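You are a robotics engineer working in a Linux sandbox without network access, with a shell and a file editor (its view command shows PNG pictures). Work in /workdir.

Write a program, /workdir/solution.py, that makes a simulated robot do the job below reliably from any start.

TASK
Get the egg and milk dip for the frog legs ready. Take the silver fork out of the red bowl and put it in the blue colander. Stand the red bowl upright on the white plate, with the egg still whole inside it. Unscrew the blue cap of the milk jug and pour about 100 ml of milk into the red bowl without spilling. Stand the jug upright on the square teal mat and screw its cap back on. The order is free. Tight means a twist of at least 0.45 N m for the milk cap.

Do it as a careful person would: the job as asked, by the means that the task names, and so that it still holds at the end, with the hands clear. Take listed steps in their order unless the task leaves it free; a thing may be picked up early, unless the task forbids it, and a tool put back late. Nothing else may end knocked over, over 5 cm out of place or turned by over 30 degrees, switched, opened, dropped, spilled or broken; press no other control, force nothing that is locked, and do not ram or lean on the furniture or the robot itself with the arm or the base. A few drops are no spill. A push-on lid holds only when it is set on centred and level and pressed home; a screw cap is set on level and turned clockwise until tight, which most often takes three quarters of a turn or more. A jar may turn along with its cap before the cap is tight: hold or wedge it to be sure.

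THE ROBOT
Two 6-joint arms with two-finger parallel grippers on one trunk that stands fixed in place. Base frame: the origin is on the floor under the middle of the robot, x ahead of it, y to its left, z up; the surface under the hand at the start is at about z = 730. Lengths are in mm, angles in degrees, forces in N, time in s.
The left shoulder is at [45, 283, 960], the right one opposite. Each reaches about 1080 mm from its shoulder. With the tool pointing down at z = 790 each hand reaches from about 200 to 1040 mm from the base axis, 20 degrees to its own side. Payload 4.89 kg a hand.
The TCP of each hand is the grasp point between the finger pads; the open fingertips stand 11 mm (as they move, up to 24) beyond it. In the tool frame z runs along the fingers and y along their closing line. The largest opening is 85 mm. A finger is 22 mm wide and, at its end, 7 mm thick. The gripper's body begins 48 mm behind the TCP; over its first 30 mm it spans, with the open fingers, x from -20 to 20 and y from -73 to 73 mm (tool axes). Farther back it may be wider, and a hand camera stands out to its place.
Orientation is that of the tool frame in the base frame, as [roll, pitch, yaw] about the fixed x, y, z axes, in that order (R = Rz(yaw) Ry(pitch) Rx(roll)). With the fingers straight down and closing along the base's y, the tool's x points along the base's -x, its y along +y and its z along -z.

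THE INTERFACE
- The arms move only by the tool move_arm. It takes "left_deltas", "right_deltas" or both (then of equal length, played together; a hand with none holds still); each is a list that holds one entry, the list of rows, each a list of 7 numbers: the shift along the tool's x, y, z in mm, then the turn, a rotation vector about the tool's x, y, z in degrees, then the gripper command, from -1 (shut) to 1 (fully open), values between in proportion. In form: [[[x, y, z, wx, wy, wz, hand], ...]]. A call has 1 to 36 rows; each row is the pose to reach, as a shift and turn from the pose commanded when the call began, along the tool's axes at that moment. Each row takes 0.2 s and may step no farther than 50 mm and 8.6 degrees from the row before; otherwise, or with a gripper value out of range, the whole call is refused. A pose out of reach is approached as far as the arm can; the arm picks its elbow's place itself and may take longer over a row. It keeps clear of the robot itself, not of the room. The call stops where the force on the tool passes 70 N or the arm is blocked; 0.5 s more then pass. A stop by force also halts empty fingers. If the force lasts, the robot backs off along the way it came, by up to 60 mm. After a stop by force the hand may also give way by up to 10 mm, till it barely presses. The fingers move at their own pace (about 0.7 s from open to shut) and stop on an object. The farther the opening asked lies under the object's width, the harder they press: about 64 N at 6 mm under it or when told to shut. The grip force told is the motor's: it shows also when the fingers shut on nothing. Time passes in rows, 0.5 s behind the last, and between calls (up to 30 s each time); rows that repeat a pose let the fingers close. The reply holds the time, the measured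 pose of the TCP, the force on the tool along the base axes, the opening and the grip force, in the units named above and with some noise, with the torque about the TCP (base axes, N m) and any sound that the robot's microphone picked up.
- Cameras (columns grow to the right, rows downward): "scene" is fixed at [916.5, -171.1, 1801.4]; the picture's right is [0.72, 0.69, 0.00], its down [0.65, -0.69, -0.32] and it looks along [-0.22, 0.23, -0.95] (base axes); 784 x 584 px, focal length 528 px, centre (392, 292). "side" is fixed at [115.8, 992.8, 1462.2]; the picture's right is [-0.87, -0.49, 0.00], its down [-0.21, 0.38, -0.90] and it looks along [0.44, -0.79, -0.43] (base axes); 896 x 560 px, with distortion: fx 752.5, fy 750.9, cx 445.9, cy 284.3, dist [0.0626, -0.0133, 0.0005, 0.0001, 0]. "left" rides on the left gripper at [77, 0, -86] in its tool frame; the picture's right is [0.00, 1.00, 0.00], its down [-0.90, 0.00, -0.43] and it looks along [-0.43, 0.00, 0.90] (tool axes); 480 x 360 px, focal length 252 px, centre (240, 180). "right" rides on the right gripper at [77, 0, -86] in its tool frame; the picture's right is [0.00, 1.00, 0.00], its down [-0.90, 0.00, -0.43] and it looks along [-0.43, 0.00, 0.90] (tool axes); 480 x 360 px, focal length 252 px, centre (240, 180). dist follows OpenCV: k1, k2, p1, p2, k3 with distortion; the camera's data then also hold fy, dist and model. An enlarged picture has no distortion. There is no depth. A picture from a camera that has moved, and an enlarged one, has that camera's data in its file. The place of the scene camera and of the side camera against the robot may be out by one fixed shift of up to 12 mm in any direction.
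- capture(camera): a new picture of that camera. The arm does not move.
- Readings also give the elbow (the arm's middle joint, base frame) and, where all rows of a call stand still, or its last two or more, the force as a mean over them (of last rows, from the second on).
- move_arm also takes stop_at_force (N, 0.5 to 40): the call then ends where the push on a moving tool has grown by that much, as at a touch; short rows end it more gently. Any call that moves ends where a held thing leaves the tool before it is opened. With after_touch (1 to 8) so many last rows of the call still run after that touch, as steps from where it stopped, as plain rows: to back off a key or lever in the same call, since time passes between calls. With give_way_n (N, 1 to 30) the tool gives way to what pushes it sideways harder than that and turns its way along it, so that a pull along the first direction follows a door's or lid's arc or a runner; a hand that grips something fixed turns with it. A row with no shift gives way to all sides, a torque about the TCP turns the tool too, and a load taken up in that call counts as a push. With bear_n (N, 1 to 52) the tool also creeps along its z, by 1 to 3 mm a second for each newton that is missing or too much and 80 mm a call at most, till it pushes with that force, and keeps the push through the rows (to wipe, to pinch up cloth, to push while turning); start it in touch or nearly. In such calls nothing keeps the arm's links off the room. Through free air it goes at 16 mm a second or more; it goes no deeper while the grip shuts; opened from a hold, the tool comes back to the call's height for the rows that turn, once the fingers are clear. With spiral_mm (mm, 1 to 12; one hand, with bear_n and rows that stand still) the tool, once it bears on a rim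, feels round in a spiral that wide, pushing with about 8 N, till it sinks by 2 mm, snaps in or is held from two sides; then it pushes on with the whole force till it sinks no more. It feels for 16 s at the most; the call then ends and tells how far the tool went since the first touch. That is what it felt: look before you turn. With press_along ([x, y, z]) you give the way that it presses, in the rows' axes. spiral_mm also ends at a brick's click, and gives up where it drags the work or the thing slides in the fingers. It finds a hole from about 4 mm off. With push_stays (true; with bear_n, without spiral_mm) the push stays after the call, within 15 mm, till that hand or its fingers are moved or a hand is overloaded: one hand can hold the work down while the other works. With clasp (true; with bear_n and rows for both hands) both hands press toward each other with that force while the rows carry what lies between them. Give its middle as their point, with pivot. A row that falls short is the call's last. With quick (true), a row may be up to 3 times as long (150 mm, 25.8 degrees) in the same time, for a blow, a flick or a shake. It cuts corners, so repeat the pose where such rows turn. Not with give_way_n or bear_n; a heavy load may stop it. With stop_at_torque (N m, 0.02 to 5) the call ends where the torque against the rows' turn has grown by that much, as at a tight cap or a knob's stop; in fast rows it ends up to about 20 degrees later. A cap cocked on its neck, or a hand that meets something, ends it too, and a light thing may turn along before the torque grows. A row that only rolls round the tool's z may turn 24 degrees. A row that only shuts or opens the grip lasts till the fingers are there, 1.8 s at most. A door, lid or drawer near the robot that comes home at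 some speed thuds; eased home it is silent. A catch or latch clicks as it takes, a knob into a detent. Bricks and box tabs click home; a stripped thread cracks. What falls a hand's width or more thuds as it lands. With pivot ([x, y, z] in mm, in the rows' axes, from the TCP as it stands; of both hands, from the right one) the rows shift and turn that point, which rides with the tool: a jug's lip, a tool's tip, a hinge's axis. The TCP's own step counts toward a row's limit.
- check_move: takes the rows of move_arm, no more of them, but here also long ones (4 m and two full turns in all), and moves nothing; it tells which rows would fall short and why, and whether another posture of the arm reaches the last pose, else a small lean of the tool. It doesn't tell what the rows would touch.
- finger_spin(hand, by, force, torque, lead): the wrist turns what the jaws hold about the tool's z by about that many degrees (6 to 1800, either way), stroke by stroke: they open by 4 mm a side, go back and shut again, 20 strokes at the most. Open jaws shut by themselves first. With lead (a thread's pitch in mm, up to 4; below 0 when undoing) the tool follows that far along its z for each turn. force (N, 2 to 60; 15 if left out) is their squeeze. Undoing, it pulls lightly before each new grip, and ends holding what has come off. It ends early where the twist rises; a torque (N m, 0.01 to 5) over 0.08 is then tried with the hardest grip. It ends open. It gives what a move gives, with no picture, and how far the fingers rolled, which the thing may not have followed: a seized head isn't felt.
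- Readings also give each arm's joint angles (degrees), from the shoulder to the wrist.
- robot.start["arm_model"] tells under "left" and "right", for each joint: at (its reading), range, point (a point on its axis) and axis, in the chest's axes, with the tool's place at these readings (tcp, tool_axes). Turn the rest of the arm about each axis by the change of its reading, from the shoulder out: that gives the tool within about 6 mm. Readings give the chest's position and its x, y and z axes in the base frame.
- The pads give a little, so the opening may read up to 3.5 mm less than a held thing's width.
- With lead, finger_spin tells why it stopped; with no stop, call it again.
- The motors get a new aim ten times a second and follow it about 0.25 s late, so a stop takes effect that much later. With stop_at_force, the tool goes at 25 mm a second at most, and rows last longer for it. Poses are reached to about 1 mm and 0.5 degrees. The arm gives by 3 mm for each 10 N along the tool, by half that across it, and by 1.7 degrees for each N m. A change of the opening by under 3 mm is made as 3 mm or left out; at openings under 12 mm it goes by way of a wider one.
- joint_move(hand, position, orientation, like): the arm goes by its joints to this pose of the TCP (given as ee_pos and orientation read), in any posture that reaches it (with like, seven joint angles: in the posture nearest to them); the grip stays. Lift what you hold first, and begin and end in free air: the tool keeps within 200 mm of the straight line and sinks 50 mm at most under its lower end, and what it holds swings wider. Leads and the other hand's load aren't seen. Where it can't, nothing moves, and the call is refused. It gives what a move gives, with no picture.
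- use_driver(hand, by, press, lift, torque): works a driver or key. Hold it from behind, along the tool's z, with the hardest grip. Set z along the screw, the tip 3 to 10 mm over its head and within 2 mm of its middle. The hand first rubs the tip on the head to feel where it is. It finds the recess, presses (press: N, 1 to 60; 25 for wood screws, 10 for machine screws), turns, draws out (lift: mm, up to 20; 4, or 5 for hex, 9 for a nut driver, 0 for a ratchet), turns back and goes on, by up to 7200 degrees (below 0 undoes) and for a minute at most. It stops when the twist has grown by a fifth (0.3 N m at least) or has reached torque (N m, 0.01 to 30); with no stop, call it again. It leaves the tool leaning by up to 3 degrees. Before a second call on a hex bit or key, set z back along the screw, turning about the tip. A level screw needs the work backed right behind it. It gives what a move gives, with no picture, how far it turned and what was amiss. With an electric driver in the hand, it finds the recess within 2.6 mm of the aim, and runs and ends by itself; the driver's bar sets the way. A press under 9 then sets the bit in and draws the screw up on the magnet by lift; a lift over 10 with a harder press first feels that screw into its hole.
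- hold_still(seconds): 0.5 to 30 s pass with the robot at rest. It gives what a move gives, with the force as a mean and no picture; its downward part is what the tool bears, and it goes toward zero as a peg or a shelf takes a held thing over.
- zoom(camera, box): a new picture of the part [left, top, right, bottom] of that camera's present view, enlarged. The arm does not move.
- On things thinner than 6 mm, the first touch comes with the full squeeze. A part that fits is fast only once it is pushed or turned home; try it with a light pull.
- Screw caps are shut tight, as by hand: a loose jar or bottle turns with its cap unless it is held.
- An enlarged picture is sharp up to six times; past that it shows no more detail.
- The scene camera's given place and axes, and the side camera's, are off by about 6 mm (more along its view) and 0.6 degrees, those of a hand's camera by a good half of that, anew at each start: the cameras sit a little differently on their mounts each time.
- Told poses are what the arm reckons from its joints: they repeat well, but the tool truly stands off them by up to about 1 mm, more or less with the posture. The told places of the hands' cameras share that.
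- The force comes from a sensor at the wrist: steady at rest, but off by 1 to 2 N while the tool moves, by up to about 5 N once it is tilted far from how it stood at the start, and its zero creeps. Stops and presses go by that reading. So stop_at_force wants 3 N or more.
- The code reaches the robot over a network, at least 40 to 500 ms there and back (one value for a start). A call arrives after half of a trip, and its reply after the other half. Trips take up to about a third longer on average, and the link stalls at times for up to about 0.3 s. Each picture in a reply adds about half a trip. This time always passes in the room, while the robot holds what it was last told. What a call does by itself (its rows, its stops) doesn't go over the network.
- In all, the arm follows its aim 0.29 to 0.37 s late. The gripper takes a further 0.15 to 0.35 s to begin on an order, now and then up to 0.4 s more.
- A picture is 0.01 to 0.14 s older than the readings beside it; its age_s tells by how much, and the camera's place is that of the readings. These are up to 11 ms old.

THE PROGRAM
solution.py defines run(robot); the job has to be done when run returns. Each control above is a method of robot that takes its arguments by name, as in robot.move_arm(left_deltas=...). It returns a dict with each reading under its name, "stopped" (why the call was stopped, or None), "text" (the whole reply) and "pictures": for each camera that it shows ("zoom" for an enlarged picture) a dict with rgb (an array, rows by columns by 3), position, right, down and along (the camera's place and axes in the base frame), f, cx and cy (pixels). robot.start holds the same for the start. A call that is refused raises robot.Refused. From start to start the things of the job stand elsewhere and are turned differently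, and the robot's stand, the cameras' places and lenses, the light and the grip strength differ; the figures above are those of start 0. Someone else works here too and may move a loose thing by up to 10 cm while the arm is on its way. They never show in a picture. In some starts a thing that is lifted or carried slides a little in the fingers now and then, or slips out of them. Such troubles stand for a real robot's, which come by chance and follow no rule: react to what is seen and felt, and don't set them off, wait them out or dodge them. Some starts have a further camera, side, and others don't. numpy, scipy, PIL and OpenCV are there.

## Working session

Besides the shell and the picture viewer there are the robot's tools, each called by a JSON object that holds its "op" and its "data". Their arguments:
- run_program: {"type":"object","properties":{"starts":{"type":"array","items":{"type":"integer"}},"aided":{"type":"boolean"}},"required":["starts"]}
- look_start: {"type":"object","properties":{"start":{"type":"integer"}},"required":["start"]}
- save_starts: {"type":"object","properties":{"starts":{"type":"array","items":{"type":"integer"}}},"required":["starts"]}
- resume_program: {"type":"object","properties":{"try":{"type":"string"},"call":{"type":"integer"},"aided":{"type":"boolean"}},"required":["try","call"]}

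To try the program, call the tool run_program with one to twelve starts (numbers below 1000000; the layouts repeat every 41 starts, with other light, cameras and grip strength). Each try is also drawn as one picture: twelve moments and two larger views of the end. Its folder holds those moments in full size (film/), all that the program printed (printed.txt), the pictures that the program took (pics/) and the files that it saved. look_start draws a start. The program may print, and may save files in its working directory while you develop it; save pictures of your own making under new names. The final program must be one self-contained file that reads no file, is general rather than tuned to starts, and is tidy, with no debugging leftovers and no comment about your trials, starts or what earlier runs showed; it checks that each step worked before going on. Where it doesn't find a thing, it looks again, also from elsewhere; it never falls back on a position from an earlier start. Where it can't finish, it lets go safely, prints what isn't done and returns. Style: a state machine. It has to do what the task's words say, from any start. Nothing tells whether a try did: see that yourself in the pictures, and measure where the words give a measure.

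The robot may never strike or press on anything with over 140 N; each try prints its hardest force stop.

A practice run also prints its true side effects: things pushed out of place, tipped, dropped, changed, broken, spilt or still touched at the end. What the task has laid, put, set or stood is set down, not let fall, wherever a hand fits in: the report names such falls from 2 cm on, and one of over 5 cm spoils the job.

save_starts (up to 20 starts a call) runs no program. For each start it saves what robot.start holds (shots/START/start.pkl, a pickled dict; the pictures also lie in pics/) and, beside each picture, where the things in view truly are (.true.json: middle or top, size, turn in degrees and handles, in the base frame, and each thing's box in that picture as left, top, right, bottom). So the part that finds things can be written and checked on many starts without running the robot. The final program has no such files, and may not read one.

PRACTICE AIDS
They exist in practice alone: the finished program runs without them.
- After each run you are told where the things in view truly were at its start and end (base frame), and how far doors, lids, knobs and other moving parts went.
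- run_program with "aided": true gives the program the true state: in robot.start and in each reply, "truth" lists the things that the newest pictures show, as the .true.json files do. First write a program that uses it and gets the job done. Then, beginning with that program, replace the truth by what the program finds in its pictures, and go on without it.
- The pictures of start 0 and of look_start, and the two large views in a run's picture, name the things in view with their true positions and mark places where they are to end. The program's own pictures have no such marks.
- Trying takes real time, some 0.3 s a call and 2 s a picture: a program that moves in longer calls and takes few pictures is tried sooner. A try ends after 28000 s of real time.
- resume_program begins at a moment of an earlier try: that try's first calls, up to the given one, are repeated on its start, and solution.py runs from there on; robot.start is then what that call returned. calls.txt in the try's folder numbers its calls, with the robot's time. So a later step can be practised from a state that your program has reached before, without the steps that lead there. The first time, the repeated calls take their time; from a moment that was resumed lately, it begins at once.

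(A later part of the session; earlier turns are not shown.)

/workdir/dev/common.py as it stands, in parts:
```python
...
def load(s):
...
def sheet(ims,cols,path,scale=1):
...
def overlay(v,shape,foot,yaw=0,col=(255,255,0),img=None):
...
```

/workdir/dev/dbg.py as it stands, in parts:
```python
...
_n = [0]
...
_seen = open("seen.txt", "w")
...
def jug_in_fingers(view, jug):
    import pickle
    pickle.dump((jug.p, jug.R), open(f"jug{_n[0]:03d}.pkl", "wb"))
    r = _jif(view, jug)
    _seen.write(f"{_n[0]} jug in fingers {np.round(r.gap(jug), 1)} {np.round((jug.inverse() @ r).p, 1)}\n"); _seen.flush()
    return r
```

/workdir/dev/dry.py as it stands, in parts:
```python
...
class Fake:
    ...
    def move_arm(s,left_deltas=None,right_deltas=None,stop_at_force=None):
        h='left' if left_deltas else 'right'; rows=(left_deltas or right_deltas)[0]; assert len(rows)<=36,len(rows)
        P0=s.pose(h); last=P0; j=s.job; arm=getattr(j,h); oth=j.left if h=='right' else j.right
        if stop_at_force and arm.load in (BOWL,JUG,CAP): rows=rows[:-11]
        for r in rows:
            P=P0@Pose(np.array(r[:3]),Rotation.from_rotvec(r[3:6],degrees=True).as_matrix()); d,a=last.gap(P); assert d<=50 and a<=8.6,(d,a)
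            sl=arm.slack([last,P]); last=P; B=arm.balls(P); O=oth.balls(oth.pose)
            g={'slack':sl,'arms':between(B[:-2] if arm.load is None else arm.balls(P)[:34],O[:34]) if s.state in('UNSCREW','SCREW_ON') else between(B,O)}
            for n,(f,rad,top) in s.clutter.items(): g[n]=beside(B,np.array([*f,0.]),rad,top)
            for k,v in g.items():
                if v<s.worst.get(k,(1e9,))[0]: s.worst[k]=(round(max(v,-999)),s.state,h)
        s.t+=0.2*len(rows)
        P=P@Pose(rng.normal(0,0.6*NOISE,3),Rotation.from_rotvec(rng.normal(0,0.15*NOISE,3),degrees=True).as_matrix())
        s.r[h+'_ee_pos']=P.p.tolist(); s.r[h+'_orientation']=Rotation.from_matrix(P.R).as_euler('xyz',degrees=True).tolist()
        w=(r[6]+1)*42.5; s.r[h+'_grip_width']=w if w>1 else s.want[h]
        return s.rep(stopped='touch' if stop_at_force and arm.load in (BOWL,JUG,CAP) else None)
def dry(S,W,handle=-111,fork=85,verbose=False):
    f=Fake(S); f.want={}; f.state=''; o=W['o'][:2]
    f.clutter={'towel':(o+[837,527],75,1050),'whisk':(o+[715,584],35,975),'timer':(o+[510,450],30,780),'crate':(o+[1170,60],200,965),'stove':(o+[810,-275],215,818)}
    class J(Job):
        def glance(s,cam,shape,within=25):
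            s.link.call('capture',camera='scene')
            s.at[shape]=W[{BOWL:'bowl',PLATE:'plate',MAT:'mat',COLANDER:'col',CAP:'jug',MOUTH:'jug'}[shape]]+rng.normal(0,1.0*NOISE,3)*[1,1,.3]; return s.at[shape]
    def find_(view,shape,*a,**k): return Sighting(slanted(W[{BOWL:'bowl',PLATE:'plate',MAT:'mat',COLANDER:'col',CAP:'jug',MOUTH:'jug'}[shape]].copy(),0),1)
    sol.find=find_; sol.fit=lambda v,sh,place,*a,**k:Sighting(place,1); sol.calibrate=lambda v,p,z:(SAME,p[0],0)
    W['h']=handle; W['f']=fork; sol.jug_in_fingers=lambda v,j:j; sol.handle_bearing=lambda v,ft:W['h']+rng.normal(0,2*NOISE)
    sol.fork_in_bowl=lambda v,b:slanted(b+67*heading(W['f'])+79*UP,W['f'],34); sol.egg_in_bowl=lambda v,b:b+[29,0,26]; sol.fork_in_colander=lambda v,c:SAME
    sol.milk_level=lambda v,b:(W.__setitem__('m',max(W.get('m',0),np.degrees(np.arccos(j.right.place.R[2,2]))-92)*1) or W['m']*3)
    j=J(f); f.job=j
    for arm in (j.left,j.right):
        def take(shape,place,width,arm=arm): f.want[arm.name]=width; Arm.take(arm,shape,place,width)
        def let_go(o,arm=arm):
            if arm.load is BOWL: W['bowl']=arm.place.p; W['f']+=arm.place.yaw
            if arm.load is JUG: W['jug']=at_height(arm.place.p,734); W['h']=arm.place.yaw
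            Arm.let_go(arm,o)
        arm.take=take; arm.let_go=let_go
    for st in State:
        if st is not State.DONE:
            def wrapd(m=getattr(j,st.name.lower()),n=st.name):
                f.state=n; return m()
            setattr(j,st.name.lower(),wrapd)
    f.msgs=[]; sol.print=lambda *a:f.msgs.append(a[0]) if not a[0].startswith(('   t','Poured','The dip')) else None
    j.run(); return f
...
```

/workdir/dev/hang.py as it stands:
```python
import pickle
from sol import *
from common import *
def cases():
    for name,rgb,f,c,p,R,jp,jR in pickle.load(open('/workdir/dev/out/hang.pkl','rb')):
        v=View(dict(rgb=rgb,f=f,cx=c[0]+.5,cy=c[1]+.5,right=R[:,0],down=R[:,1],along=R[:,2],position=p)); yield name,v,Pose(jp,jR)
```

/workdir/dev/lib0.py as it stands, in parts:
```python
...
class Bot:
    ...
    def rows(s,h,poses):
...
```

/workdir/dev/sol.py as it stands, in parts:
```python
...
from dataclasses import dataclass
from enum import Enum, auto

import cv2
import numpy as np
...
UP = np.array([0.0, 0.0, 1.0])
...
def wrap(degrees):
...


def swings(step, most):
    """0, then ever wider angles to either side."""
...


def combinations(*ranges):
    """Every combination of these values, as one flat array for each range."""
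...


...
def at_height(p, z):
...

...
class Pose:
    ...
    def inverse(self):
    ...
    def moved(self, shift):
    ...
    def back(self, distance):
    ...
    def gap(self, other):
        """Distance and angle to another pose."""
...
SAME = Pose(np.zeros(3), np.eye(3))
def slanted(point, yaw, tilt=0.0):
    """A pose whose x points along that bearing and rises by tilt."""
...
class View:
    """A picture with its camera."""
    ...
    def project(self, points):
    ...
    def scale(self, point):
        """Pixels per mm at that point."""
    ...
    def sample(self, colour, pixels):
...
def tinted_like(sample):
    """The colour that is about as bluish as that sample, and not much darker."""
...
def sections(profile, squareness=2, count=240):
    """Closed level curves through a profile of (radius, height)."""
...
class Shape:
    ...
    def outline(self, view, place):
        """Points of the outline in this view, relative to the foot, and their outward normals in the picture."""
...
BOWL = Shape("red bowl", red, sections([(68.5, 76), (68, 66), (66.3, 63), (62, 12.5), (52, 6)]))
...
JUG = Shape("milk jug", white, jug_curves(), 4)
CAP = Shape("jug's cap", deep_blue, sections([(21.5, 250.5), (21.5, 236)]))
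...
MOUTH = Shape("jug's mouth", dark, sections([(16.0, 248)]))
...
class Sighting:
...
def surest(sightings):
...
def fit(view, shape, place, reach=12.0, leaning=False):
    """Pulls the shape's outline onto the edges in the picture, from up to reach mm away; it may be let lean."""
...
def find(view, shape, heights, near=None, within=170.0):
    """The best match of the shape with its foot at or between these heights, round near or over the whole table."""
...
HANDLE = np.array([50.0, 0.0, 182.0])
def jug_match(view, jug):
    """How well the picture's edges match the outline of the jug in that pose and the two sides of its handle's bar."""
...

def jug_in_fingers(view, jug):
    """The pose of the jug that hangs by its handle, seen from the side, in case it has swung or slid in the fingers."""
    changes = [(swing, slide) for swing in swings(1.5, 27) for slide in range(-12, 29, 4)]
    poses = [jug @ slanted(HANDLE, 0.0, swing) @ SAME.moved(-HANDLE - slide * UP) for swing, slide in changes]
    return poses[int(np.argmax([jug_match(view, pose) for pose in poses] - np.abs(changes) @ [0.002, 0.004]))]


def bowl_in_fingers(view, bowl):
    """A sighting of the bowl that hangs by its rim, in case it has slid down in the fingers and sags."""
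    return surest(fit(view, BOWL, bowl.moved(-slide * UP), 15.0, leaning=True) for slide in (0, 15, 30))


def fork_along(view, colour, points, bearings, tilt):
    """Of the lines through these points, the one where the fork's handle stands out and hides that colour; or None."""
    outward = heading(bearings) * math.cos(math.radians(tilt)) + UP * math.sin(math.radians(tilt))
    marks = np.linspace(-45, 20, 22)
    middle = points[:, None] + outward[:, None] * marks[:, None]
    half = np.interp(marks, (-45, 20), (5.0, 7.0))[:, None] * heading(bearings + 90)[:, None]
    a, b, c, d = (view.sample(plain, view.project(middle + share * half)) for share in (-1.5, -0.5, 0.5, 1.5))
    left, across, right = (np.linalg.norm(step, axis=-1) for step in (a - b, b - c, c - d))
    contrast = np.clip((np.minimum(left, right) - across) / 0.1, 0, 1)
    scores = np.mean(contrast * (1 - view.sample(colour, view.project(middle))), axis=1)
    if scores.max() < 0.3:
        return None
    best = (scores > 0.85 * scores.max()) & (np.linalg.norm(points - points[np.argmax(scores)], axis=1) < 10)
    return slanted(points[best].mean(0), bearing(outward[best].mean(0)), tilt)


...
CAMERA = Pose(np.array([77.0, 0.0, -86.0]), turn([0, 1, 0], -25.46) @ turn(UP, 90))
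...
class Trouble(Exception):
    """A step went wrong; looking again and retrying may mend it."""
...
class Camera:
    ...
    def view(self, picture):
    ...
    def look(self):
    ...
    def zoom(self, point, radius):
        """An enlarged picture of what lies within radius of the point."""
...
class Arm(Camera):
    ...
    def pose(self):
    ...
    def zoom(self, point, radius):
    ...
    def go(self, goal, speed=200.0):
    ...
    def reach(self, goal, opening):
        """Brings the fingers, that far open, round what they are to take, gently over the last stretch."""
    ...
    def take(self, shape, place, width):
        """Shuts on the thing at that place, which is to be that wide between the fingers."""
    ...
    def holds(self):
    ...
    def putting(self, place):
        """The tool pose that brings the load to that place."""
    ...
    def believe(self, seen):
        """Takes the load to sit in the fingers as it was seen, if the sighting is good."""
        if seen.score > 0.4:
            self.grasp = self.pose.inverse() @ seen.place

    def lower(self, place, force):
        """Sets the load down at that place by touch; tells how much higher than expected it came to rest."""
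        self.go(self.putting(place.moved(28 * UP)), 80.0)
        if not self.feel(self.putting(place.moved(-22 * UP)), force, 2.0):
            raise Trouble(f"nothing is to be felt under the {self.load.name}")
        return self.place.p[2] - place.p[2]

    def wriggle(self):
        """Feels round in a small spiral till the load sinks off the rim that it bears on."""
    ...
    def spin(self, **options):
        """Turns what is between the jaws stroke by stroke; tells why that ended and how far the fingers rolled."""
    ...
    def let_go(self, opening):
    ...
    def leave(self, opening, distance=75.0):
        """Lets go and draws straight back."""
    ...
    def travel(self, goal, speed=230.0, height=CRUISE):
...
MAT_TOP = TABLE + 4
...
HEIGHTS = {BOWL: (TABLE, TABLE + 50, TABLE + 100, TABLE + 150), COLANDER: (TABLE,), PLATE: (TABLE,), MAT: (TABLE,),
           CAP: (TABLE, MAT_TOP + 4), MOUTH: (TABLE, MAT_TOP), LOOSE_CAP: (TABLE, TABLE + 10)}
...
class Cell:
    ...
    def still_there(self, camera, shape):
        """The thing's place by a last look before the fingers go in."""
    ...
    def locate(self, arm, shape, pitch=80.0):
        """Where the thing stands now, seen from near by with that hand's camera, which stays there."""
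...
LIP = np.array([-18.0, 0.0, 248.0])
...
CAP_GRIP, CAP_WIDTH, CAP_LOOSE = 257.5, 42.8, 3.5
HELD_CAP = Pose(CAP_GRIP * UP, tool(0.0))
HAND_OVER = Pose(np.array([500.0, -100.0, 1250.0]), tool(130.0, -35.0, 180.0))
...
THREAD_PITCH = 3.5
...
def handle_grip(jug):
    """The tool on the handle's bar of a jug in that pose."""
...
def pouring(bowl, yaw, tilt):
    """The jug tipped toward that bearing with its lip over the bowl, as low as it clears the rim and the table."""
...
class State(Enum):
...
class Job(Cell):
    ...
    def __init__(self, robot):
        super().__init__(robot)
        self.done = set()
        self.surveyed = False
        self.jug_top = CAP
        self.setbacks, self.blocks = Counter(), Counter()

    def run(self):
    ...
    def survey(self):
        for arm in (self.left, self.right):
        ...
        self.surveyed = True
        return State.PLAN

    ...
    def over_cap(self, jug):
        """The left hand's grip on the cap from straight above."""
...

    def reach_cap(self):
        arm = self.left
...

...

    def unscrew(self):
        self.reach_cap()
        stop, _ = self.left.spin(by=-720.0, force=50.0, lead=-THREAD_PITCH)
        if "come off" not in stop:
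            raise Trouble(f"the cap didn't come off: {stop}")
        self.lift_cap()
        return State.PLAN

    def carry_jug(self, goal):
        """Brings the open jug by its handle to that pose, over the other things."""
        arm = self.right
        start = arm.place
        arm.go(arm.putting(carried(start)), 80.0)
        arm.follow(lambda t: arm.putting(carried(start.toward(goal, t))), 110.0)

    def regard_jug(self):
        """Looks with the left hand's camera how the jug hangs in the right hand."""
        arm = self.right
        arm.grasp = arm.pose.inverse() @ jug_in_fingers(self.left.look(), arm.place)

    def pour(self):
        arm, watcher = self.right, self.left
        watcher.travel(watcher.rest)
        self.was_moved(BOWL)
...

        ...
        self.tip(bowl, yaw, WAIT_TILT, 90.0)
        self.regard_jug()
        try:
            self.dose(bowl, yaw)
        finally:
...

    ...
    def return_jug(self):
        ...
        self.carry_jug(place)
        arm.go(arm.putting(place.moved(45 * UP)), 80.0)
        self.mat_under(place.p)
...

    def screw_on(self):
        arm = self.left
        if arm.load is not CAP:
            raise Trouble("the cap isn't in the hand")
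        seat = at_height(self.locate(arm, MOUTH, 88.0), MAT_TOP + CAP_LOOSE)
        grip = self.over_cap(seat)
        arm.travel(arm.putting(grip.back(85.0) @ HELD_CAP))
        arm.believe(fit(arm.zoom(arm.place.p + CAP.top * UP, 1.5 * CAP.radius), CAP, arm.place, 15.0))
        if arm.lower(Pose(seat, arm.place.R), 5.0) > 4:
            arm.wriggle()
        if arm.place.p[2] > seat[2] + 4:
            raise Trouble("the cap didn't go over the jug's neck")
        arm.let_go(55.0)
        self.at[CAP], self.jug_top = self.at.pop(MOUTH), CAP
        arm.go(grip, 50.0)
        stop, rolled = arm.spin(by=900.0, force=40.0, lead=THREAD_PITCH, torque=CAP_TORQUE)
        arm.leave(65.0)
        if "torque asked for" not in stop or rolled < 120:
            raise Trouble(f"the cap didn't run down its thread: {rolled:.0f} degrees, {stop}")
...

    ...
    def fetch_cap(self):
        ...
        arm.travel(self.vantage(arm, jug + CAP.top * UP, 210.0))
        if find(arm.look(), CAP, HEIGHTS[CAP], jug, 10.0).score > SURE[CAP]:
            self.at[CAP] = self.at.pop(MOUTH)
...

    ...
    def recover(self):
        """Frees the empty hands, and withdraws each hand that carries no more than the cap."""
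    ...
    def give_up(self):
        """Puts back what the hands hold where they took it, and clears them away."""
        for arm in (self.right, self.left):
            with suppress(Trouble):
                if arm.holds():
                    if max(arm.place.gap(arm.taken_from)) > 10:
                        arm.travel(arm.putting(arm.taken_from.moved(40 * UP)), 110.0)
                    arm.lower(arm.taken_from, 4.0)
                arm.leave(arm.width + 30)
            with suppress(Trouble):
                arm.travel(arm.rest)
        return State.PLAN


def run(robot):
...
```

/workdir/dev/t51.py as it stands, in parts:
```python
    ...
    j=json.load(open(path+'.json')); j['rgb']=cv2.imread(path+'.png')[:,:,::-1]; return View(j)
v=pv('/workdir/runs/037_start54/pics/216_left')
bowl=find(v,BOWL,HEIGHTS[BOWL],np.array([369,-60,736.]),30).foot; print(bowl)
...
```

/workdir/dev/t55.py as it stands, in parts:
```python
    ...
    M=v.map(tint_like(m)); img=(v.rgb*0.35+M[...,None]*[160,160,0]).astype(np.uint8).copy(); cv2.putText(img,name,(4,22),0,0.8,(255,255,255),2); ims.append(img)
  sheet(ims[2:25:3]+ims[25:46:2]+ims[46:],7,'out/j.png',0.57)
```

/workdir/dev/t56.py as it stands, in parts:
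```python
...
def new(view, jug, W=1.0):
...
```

```bash
cd /workdir/dev; cat > t57.py <<'E'
import sys; sys.argv=['',0,0.5,0.1]
from t56 import *
ims=[]
for name,v,jug in cases():
    if name.split()[0] not in ('037_start57','037_start59','037_start65','031_start43','024_start38','037_start54','024_start29','031_start48'): continue
    if jug.R[2,2]<0.8:
        b=find(v,BOWL,(736,),jug@LIP,120).foot
        opts=[(y,)+new(v,pouring(b,y,60),0.5) for y in [int(wrap(jug.yaw-180))+k for k in (-12,-8,-4,0,4,8,12)]]
        print(name,[(o[0],o[2].astype(int).tolist(),round(o[3],2)) for o in opts],flush=True)
        y,P,*_=max(opts,key=lambda o:o[3]); jug=pouring(b,y,60)
    else: P=new(v,jug,0.5)[0]
    img=overlay(v,JUG,jug.p,jug,(255,0,0)); overlay(v,JUG,P.p,P,(255,255,0),img); cv2.putText(img,name,(4,22),0,0.6,(255,255,0),2); ims.append(img)
sheet(ims,4,'out/j.png')
E
python3 t57.py; python3 t48.py 21 16 18 24 | cut -c1-100
```

```text
031_start43 180 [(42, [24, -6, 10], np.float64(0.69)), (46, [16, -8, 28], np.float64(0.68)), (50, [6, -2, 10], np.float64(0.67)), (54, [2, 0, 12], np.float64(0.98)), (58, [1, -4, 54], np.float64(0.74)), (62, [-2, -4, 70], np.float64(0.63)), (66, [-8, 20, 70], np.float64(0.54))]
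031_start48 184 [(45, [0, 0, -6], np.float64(0.48)), (49, [-1, 2, -4], np.float64(0.56)), (53, [4, 0, -8], np.float64(0.67)), (57, [0, 0, 0], np.float64(0.79)), (61, [-1, 0, 6], np.float64(1.04)), (65, [1, -8, 40], np.float64(0.91)), (69, [-5, 0, 12], np.float64(0.68))]
037_start54 216 [(42, [11, 18, 30], np.float64(0.58)), (46, [7, 14, 54], np.float64(0.58)), (50, [5, 10, -12], np.float64(0.68)), (54, [2, 10, 16], np.float64(0.82)), (58, [-1, 12, 50], np.float64(1.22)), (62, [-1, 10, 60], np.float64(1.03)), (66, [-4, 12, 68], np.float64(0.89))]
037_start57 182 [(-27, [-7, 6, 24], np.float64(0.54)), (-23, [-4, 0, 22], np.float64(0.51)), (-19, [8, 0, -4], np.float64(0.47)), (-15, [4, 0, 0], np.float64(0.51)), (-11, [-8, 4, -8], np.float64(0.68)), (-7, [-8, 2, 10], np.float64(0.78)), (-3, [-8, 4, 30], np.float64(0.81))]
037_start59 202 [(-5, [-20, 2, -2], np.float64(0.45)), (-1, [-22, 0, 8], np.float64(0.44)), (3, [-26, 0, -4], np.float64(0.42)), (7, [9, 10, 6], np.float64(0.59)), (11, [14, 16, 4], np.float64(0.58)), (15, [19, 0, 0], np.float64(0.58)), (19, [14, 0, 6], np.float64(0.71))]
037_start65 180 [(35, [-1, 0, -4], np.float64(0.47)), (39, [-2, 0, -2], np.float64(0.5)), (43, [4, 0, 0], np.float64(0.61)), (47, [1, -2, 0], np.float64(0.77)), (51, [0, -2, 8], np.float64(0.98)), (55, [0, -8, 48], np.float64(0.87)), (59, [-5, -2, 16], np.float64(0.67))]
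21 16 None [ 474. -348.] [(-8, 47, 0.3), ('post', 70, 0.1)] {} []
21 18 None [461. -89.] [(30, 36, 0.7), ('post', 69, 0.1)] {} []
21 24 None [ 402. -122.] [(49, 35, 1.1), ('post', 40, 0.1)] {} []
```

View /workdir/dev/out/j.png

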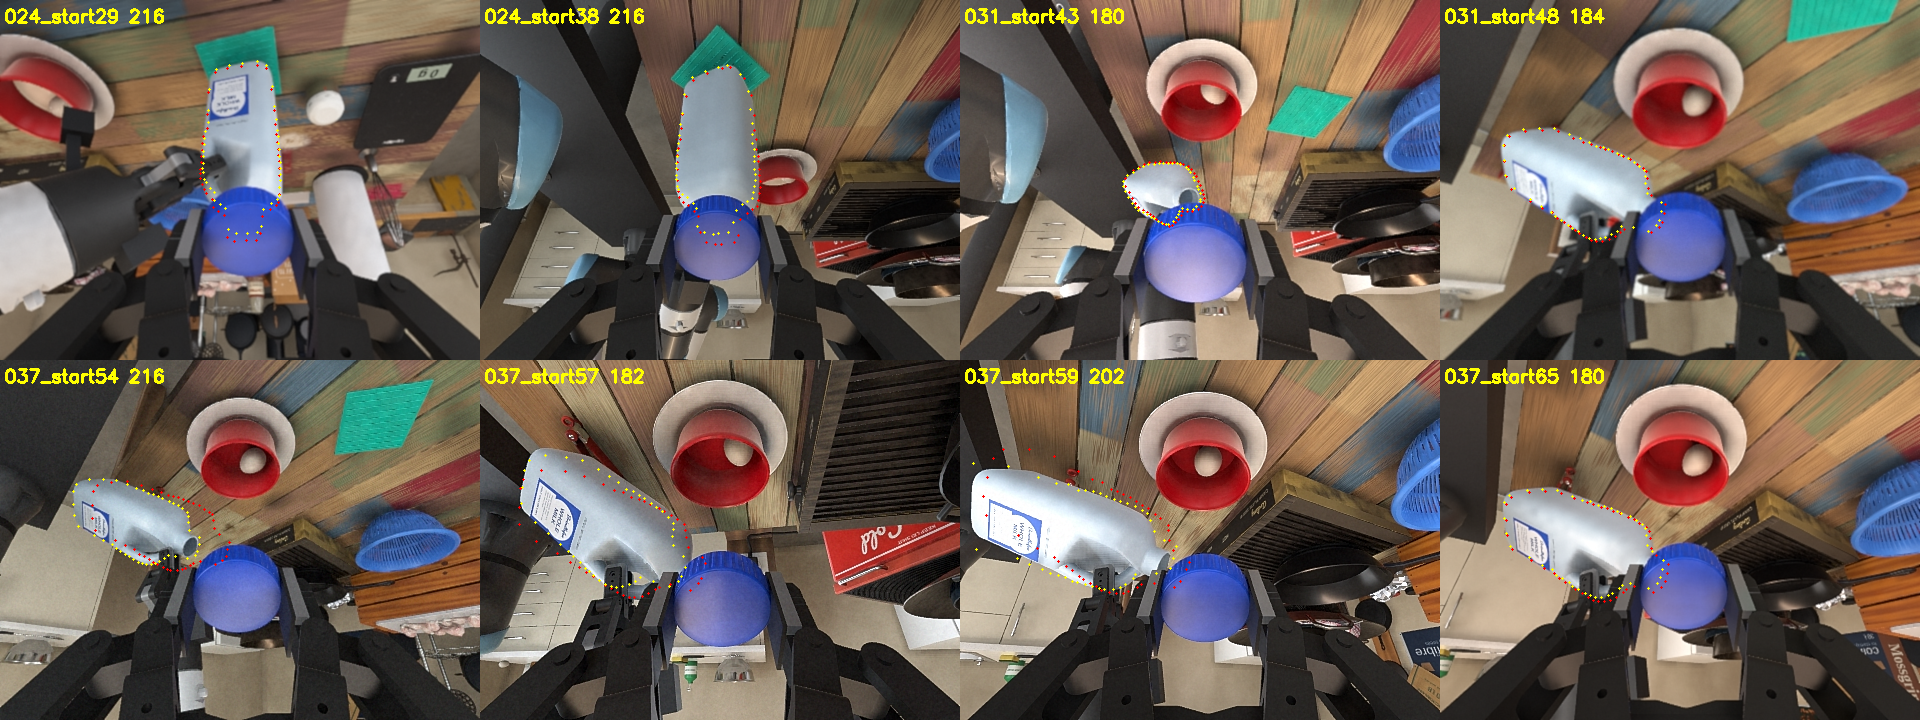

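```bash
cd /workdir/dev; python3 - <<'E'
def sub(p,old,new):
    s=open(p).read(); assert s.count(old)==1,(p,old,s.count(old)); open(p,'w').write(s.replace(old,new))
def cut(p,a,b,new):
    s=open(p).read(); i=s.index(a); j=s.index(b,i); open(p,'w').write(s[:i]+new+s[j:])
cut('src/40_parts.py','def jug_in_fingers','def bowl_in_fingers','''def jug_in_fingers(view, jug):
    """A sighting of the jug that hangs by its handle, seen from the side, in case it has swung or slid down."""
    body = jug @ np.column_stack(combinations((-20, 0, 20), (-20, 0, 20), range(10, 110, 10)))
    colour = tinted_like(255 * np.median(view.sample(plain, view.project(body)), axis=0))
    margins = np.array([2.0, 5.0, 8.0])[:, None, None] * view.scale(jug @ HANDLE)

    def sighting(change):
        swing, out, slide = change
        place = jug @ slanted(HANDLE, 0.0, swing) @ SAME.moved([out, 0.0, -slide] - HANDLE)
        points, normals = JUG.outline(view, place)
        pixels = view.project(place.p + points)
        inside, outside = (view.sample(colour, pixels + side * margins * normals).mean(0) for side in (-1, 1))
        contrast = np.average(inside - outside, weights=np.linalg.norm(np.gradient(pixels, axis=0), axis=1))
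        doubt = min(np.abs(change) @ [0.002, 0.008, 0.003], 0.1)
        return Sighting(place, (contrast + jug_match(view, place) / 2 - doubt) / 1.5)

    changes = product(swings(3, 24), range(-8, 17, 8), range(-12, 67, 6))
    rough = max(changes, key=lambda change: sighting(change).score)
    return surest(sighting(np.add(rough, fine)) for fine in product(swings(1, 2), swings(2, 4), swings(2, 4)))


''')
sub('src/40_parts.py','''def fork_along(''','''def cap_in_fingers(view, cap):
    """A sighting of the cap that is held from above, in case it has slid up between the fingers."""
    return surest(fit(view, CAP, cap.moved(slide * UP), 15.0) for slide in (0, 15, 30))


def cap_on_neck(view, jug):
    """Whether the cap lies on the standing jug, level or not."""
    return view.sample(deep_blue, view.project(jug + sections([(10.0, CAP.top)])[0])).mean() > 0.15


def fork_along(''')
sub('src/10_head.py','from enum import Enum, auto\n','from enum import Enum, auto\nfrom itertools import product\n')
J='src/70_job.py'
sub(J,"HELD_CAP = Pose(","FINGERTIPS, JUG_SHOULDER = 21 * UP, 225.5\nHELD_CAP = Pose(")
sub(J,"        self.jug_top = CAP\n        self.setbacks","        self.jug_top = CAP\n        self.regrips = 0\n        self.setbacks")
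cut(J,'    def reach_cap(self):','    def carry_jug','''    def unscrew(self):
        arm = self.left
        grip = self.over_cap(self.locate(arm, CAP))
        arm.travel(grip.back(85.0))
        arm.reach(Pose(self.still_there(arm, CAP) + CAP_GRIP * UP, grip.R), 62.0)
        stop, _ = arm.spin(by=-720.0, force=50.0, lead=-THREAD_PITCH)
        if "come off" not in stop:
            raise Trouble(f"the cap didn't come off: {stop}")
        self.at[MOUTH], self.jug_top = self.at.pop(CAP), MOUTH
        self.lift_cap()
        return State.PLAN

    def lift_cap(self):
        """Lifts the loose cap off the neck, and looks that the jug is open."""
        arm = self.left
        arm.take(CAP, arm.pose @ HELD_CAP, CAP_WIDTH)
        arm.go(arm.pose.back(60.0), 50.0)
        self.locate(arm, MOUTH, 88.0)

''')
cut(J,'    def regard_jug(self):','    def pour(self)','''    def regard_jug(self):
        """Looks with the left hand's camera how the jug hangs in the right hand; tells whether that hold is good."""
        arm = self.right
        gripped = arm.pose @ handle_grip(SAME).inverse()
        seen = jug_in_fingers(self.left.look(), gripped)
        return arm.believe(seen) and np.linalg.norm(seen.place @ HANDLE - gripped @ HANDLE) < 25

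''')
sub(J,'''        self.regard_jug()
        try:
''','''        if not self.regard_jug() and self.regrips < 2:
            print("The jug has slid in the fingers, and is to be set down and taken anew.")
            self.regrips += 1
            return State.RETURN_JUG
        try:
''')
sub(J,"place.moved(45 * UP)","place.moved(65 * UP)")
cut(J,'        if arm.load is not CAP:\n            raise Trouble("the cap isn\'t in the hand")','        self.at[CAP], self.jug_top = self.at.pop(MOUTH), CAP','''        seat = at_height(self.locate(arm, MOUTH, 88.0), MAT_TOP + CAP_LOOSE)
        grip = self.over_cap(seat)
        arm.travel(arm.putting(grip.back(85.0) @ HELD_CAP))
        arm.believe(cap_in_fingers(arm.zoom(arm.place.p + CAP.top * UP, 2.3 * CAP.radius), arm.place))
        lowest = seat + max(0.0, JUG_SHOULDER - (arm.grasp.inverse() @ FINGERTIPS)[2]) * UP
        if arm.lower(Pose(lowest, arm.place.R), 5.0) > 4:
            arm.wriggle()
        if arm.place.p[2] > lowest[2] + 4 and self.setbacks[State.SCREW_ON] < 2:
            raise Trouble("the cap didn't go over the jug's neck")
        seated = arm.place.p[2] < seat[2] + 6
        arm.let_go(55.0)
        if not seated:
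            raise Trouble("the cap has slid in the fingers, and is left on the neck to be taken anew")
''')
cut(J,'        if find(arm.look(), CAP, HEIGHTS[CAP], jug, 10.0)','            self.lift_cap()','''        if cap_on_neck(arm.look(), jug):
            grip = self.over_cap(jug + 5 * UP)
            arm.travel(grip.back(85.0))
            arm.reach(grip, 62.0)
''')
cut(J,'        for arm in (self.right, self.left):\n            with suppress','        return State.PLAN','''        with suppress(Trouble):
            self.recover()
        for arm in (self.right, self.left):
            with suppress(Trouble):
                if arm.holds() and max(arm.place.gap(arm.taken_from)) > 10:
                    arm.travel(arm.putting(arm.taken_from.moved(40 * UP)), 110.0)
                    arm.lower(arm.taken_from, 4.0)
                if arm.holds():
                    arm.leave(arm.width + 30)
                arm.travel(arm.rest)
''')
sub('src/50_arm.py','''        """Takes the load to sit in the fingers as it was seen, if the sighting is good."""
        if seen.score > 0.4:
            self.grasp = self.pose.inverse() @ seen.place
''','''        """Takes the load to sit in the fingers as it was seen, if the sighting is good; tells whether it is."""
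        good = seen.score > 0.4
        if good:
            self.grasp = self.pose.inverse() @ seen.place
        return good
''')
sub('src/50_arm.py',"place.moved(-22 * UP)","place.moved(-30 * UP)")
sub('dry.py',"sol.jug_in_fingers=lambda v,j:j;","sol.jug_in_fingers=lambda v,j:Sighting(j,1);")
sub('dry.py',"rows=rows[:-11]","rows=rows[:-15]")
sub('dbg.py',"{np.round(r.gap(jug), 1)} {np.round((jug.inverse() @ r).p, 1)}","score {r.score:.2f} swing {r.place.gap(jug)[1]:.0f} handle {np.round(jug.inverse() @ r.place @ HANDLE - HANDLE, 1)}")
open('dbg.py','a').write('''
_cif = cap_in_fingers
def cap_in_fingers(view, cap):
    r = _cif(view, cap)
    _seen.write(f"{_n[0]} cap in fingers score {r.score:.2f} {np.round(r.foot - cap.p, 1)}\\n"); _seen.flush()
    return r
''')
E
python3 build.py; awk 'length>120' sol.py; python3 dry.py 0 2 20; cat > t58.py <<'E'
import glob,re,os,pickle
from sol import *
for f in sorted(glob.glob('/workdir/runs/0[23]*/log.txt')):
    t=open(f).read(); d=os.path.dirname(f); out=[]
    for m in re.finditer(r'^(\d+) t(\S+) (zoom left zoom<zoom<(?:regard<)?screw_on)',t,re.M):
        pic,p,R=pickle.load(open(f'{d}/v{int(m.group(1)):03d}.pkl','rb')); v=View(pic); tcp=v.pose@CAMERA.inverse(); v.pose=Pose(p,R); cap=tcp@HELD_CAP
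        a,b=fit(v,CAP,cap,15.0),cap_in_fingers(v,cap)
        out.append(f'{(b.foot-cap.p)[2]:.0f}/{np.linalg.norm(a.foot-b.foot):.1f}/{b.score:.2f}')
    if out: print(d[14:],*out[:3],end=' | ')
E
python3 t58.py
```

```text
seed 0 start 0 None  260 491 {} []
seed 0 start 2 None  262 492 {} []
seed 0 start 20 None  261 485 {} []
020_start1 10/0.0/0.68 | 020_start3 0/0.0/0.70 | 020_start4 -0/0.0/0.71 | 020_start5 -1/0.0/0.76 | 020_start6 0/0.0/0.62 | 021_start10 14/0.0/0.68 | 021_start11 -0/0.0/0.77 | 021_start12 0/0.0/0.75 | 021_start123 12/0.0/0.57 | 021_start13 2/0.0/0.71 | 021_start14 -0/0.0/0.68 | 021_start15 4/0.0/0.79 | 021_start16 11/0.0/0.67 | 021_start2 -0/0.0/0.67 | 021_start7 6/0.0/0.65 7/0.0/0.65 7/0.0/0.68 | 021_start8 1/0.0/0.74 | 021_start82 0/0.0/0.68 | 023_start17 9/0.0/0.64 | 023_start18 6/0.0/0.66 | 023_start19 1/0.0/0.70 | 023_start20 0/0.0/0.72 | 023_start22 0/0.0/0.70 | 023_start23 0/0.0/0.80 | 023_start24 3/0.0/0.76 | 023_start25 7/0.0/0.61 | 023_start26 4/0.0/0.53 | 023_start27 -0/0.0/0.72 | 023_start28 5/0.0/0.62 | 024_start29 1/0.0/0.72 | 024_start30 14/0.0/0.67 | 024_start31 4/0.0/0.73 9/0.0/0.70 | 024_start32 0/0.0/0.76 | 024_start33 0/0.0/0.74 | 024_start34 16/0.0/0.65 | 024_start35 7/0.0/0.72 | 024_start36 -0/0.0/0.70 | 024_start37 -0/0.0/0.76 | 024_start38 -1/0.0/0.74 | 024_start39 6/0.0/0.68 | 024_start40 12/0.0/0.55 | 025_start6 24/7.4/0.11 13/0.0/0.10 15/0.6/0.12 | 026_start10 7/0.0/0.59 | 030_start3 -0/0.0/0.69 | 030_start6 -10/1.3/0.16 | 030_start8 1/0.0/0.74 | 035_start42 0/0.0/0.62 | 035_start53 -0/0.0/0.75 | 038_start54 33/0.0/0.44 15/140.3/0.22 18/139.6/0.16 | 
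```

```bash
cd /workdir/dev; ls; wc -l src/*.py; cat build.py; cat dbg.py
```

```text
bowlonly.py
build.py
common.py
d2.py
d3.py
dbg.py
dry.py
e1.py
e2.py
e3.py
e4.py
e5.py
e6.py
e7.py
forkswing.py
hang.py
inj.py
keys.py
lg
lib0.py
out
plan.py
plates.py
rs.py
sh
sh.py
shallow.py
sol.py
solution_037.py
src
src_bak_0940
src_bak_1040
src_bak_1215
t1.py
t10.py
t11.py
t12.py
t13.py
t14.py
t15.py
t16.py
t2.py
t3.py
t30.py
t31.py
t32.py
t33.py
t34.py
t35.py
t36.py
t37.py
t38.py
t39.py
t4.py
t40.py
t41.py
t42.py
t43.py
t44.py
t45.py
t46.py
t47.py
t48.py
t49.py
t5.py
t50.py
t51.py
t52.py
t53.py
t54.py
t55.py
t56.py
t57.py
t58.py
t6.py
t7.py
t8.py
t9.py
tA.py
weigh.py
x1.py
  111 src/10_head.py
  108 src/20_view.py
  162 src/30_shapes.py
  138 src/40_parts.py
  324 src/50_arm.py
  139 src/60_cell.py
  637 src/70_job.py
 1619 total
import glob,sys
src=''.join(open(f).read() for f in sorted(glob.glob('/workdir/dev/src/*.py')))
open('/workdir/dev/sol.py','w').write(src)
if len(sys.argv)>1:
    extra=''.join(open(f).read() for f in sys.argv[1:] if f!='final')
    open('/workdir/solution.py','w').write(src+extra)


# ---- practice-only logging
_call = Link.call
_log = open("log.txt", "w")
_n = [0]
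def _logged(self, control, **a):
    import inspect
    names = [f.function for f in inspect.stack()[1:7]]
    try:
        r = _call(self, control, **a)
    except Trouble as t:
        _log.write(f"REFUSED {control} {t}\n"); _log.flush(); raise
    _n[0] += 1
    h = "left" if ("left_deltas" in a or a.get("hand") == "left") else "right" if ("right_deltas" in a or a.get("hand") == "right") else None
    s = f"{_n[0]} t{self.readings.get('time')} {control} {a.get('camera','')} {'<'.join(names)}"
    if h:
        s += f" {h} p{np.round(r[h+'_ee_pos']).astype(int).tolist()} w{r[h+'_grip_width']} g{r[h+'_gripper_force']} F{r[h+'_ft_force']} M{r[h+'_moment']}"
    if r.get("stopped"): s += f" STOP {r['stopped']}"
    for k in r:
        if "sound" in k or "rolled" in k or "heard" in k: s += f" {k}={r[k]}"
    for ln in r.get("text", "").split("\n"):
        if ln and not ln.startswith(("time", "left", "right", "chest", "stopped")) and control not in ("zoom", "capture"): s += " || " + ln
    _log.write(s + "\n"); _log.flush()
    return r
Link.call = _logged
_view = Camera.view
def _viewed(self, picture):
    v = _view(self, picture)
    import pickle
    pickle.dump((dict(picture), v.pose.p, v.pose.R), open(f"v{_n[0]:03d}.pkl", "wb"))
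    return v
Camera.view = _viewed
_level = milk_level
_jobs = []
_init = Job.__init__
def _init2(self, robot):
    _init(self, robot); _jobs.append(self)
Job.__init__ = _init2
def milk_level(view, bowl):
    l = _level(view, bowl)
    j = _jobs[0]
    _log_extra.append(f"{j.link.readings['time']:.1f} tilt {math.degrees(math.acos(j.right.place.R[2, 2])):.1f} level {l:.1f}")
    open("milk.txt", "w").write("\n".join(_log_extra) + "\n")
    return l
_log_extra = []

_glance = Cell.glance
_seen = open("seen.txt", "w")
def _glance2(self, camera, shape, within=25.0):
    before = self.at[shape]
    r = _glance(self, camera, shape, within)
    _seen.write(f"{_n[0]} {camera.name} {shape.name} {before.round(1).tolist()} -> {None if r is None else r.round(1).tolist()} {'' if r is None or apart(r, before) < 12 else 'MOVED %.0f' % apart(r, before)}\n"); _seen.flush()
    return r
Cell.glance = _glance2
_jif = jug_in_fingers
def jug_in_fingers(view, jug):
    import pickle
    pickle.dump((jug.p, jug.R), open(f"jug{_n[0]:03d}.pkl", "wb"))
    r = _jif(view, jug)
    _seen.write(f"{_n[0]} jug in fingers score {r.score:.2f} swing {r.place.gap(jug)[1]:.0f} handle {np.round(jug.inverse() @ r.place @ HANDLE - HANDLE, 1)}\n"); _seen.flush()
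    return r

_cif = cap_in_fingers
def cap_in_fingers(view, cap):
    r = _cif(view, cap)
    _seen.write(f"{_n[0]} cap in fingers score {r.score:.2f} {np.round(r.foot - cap.p, 1)}\n"); _seen.flush()
    return r
```

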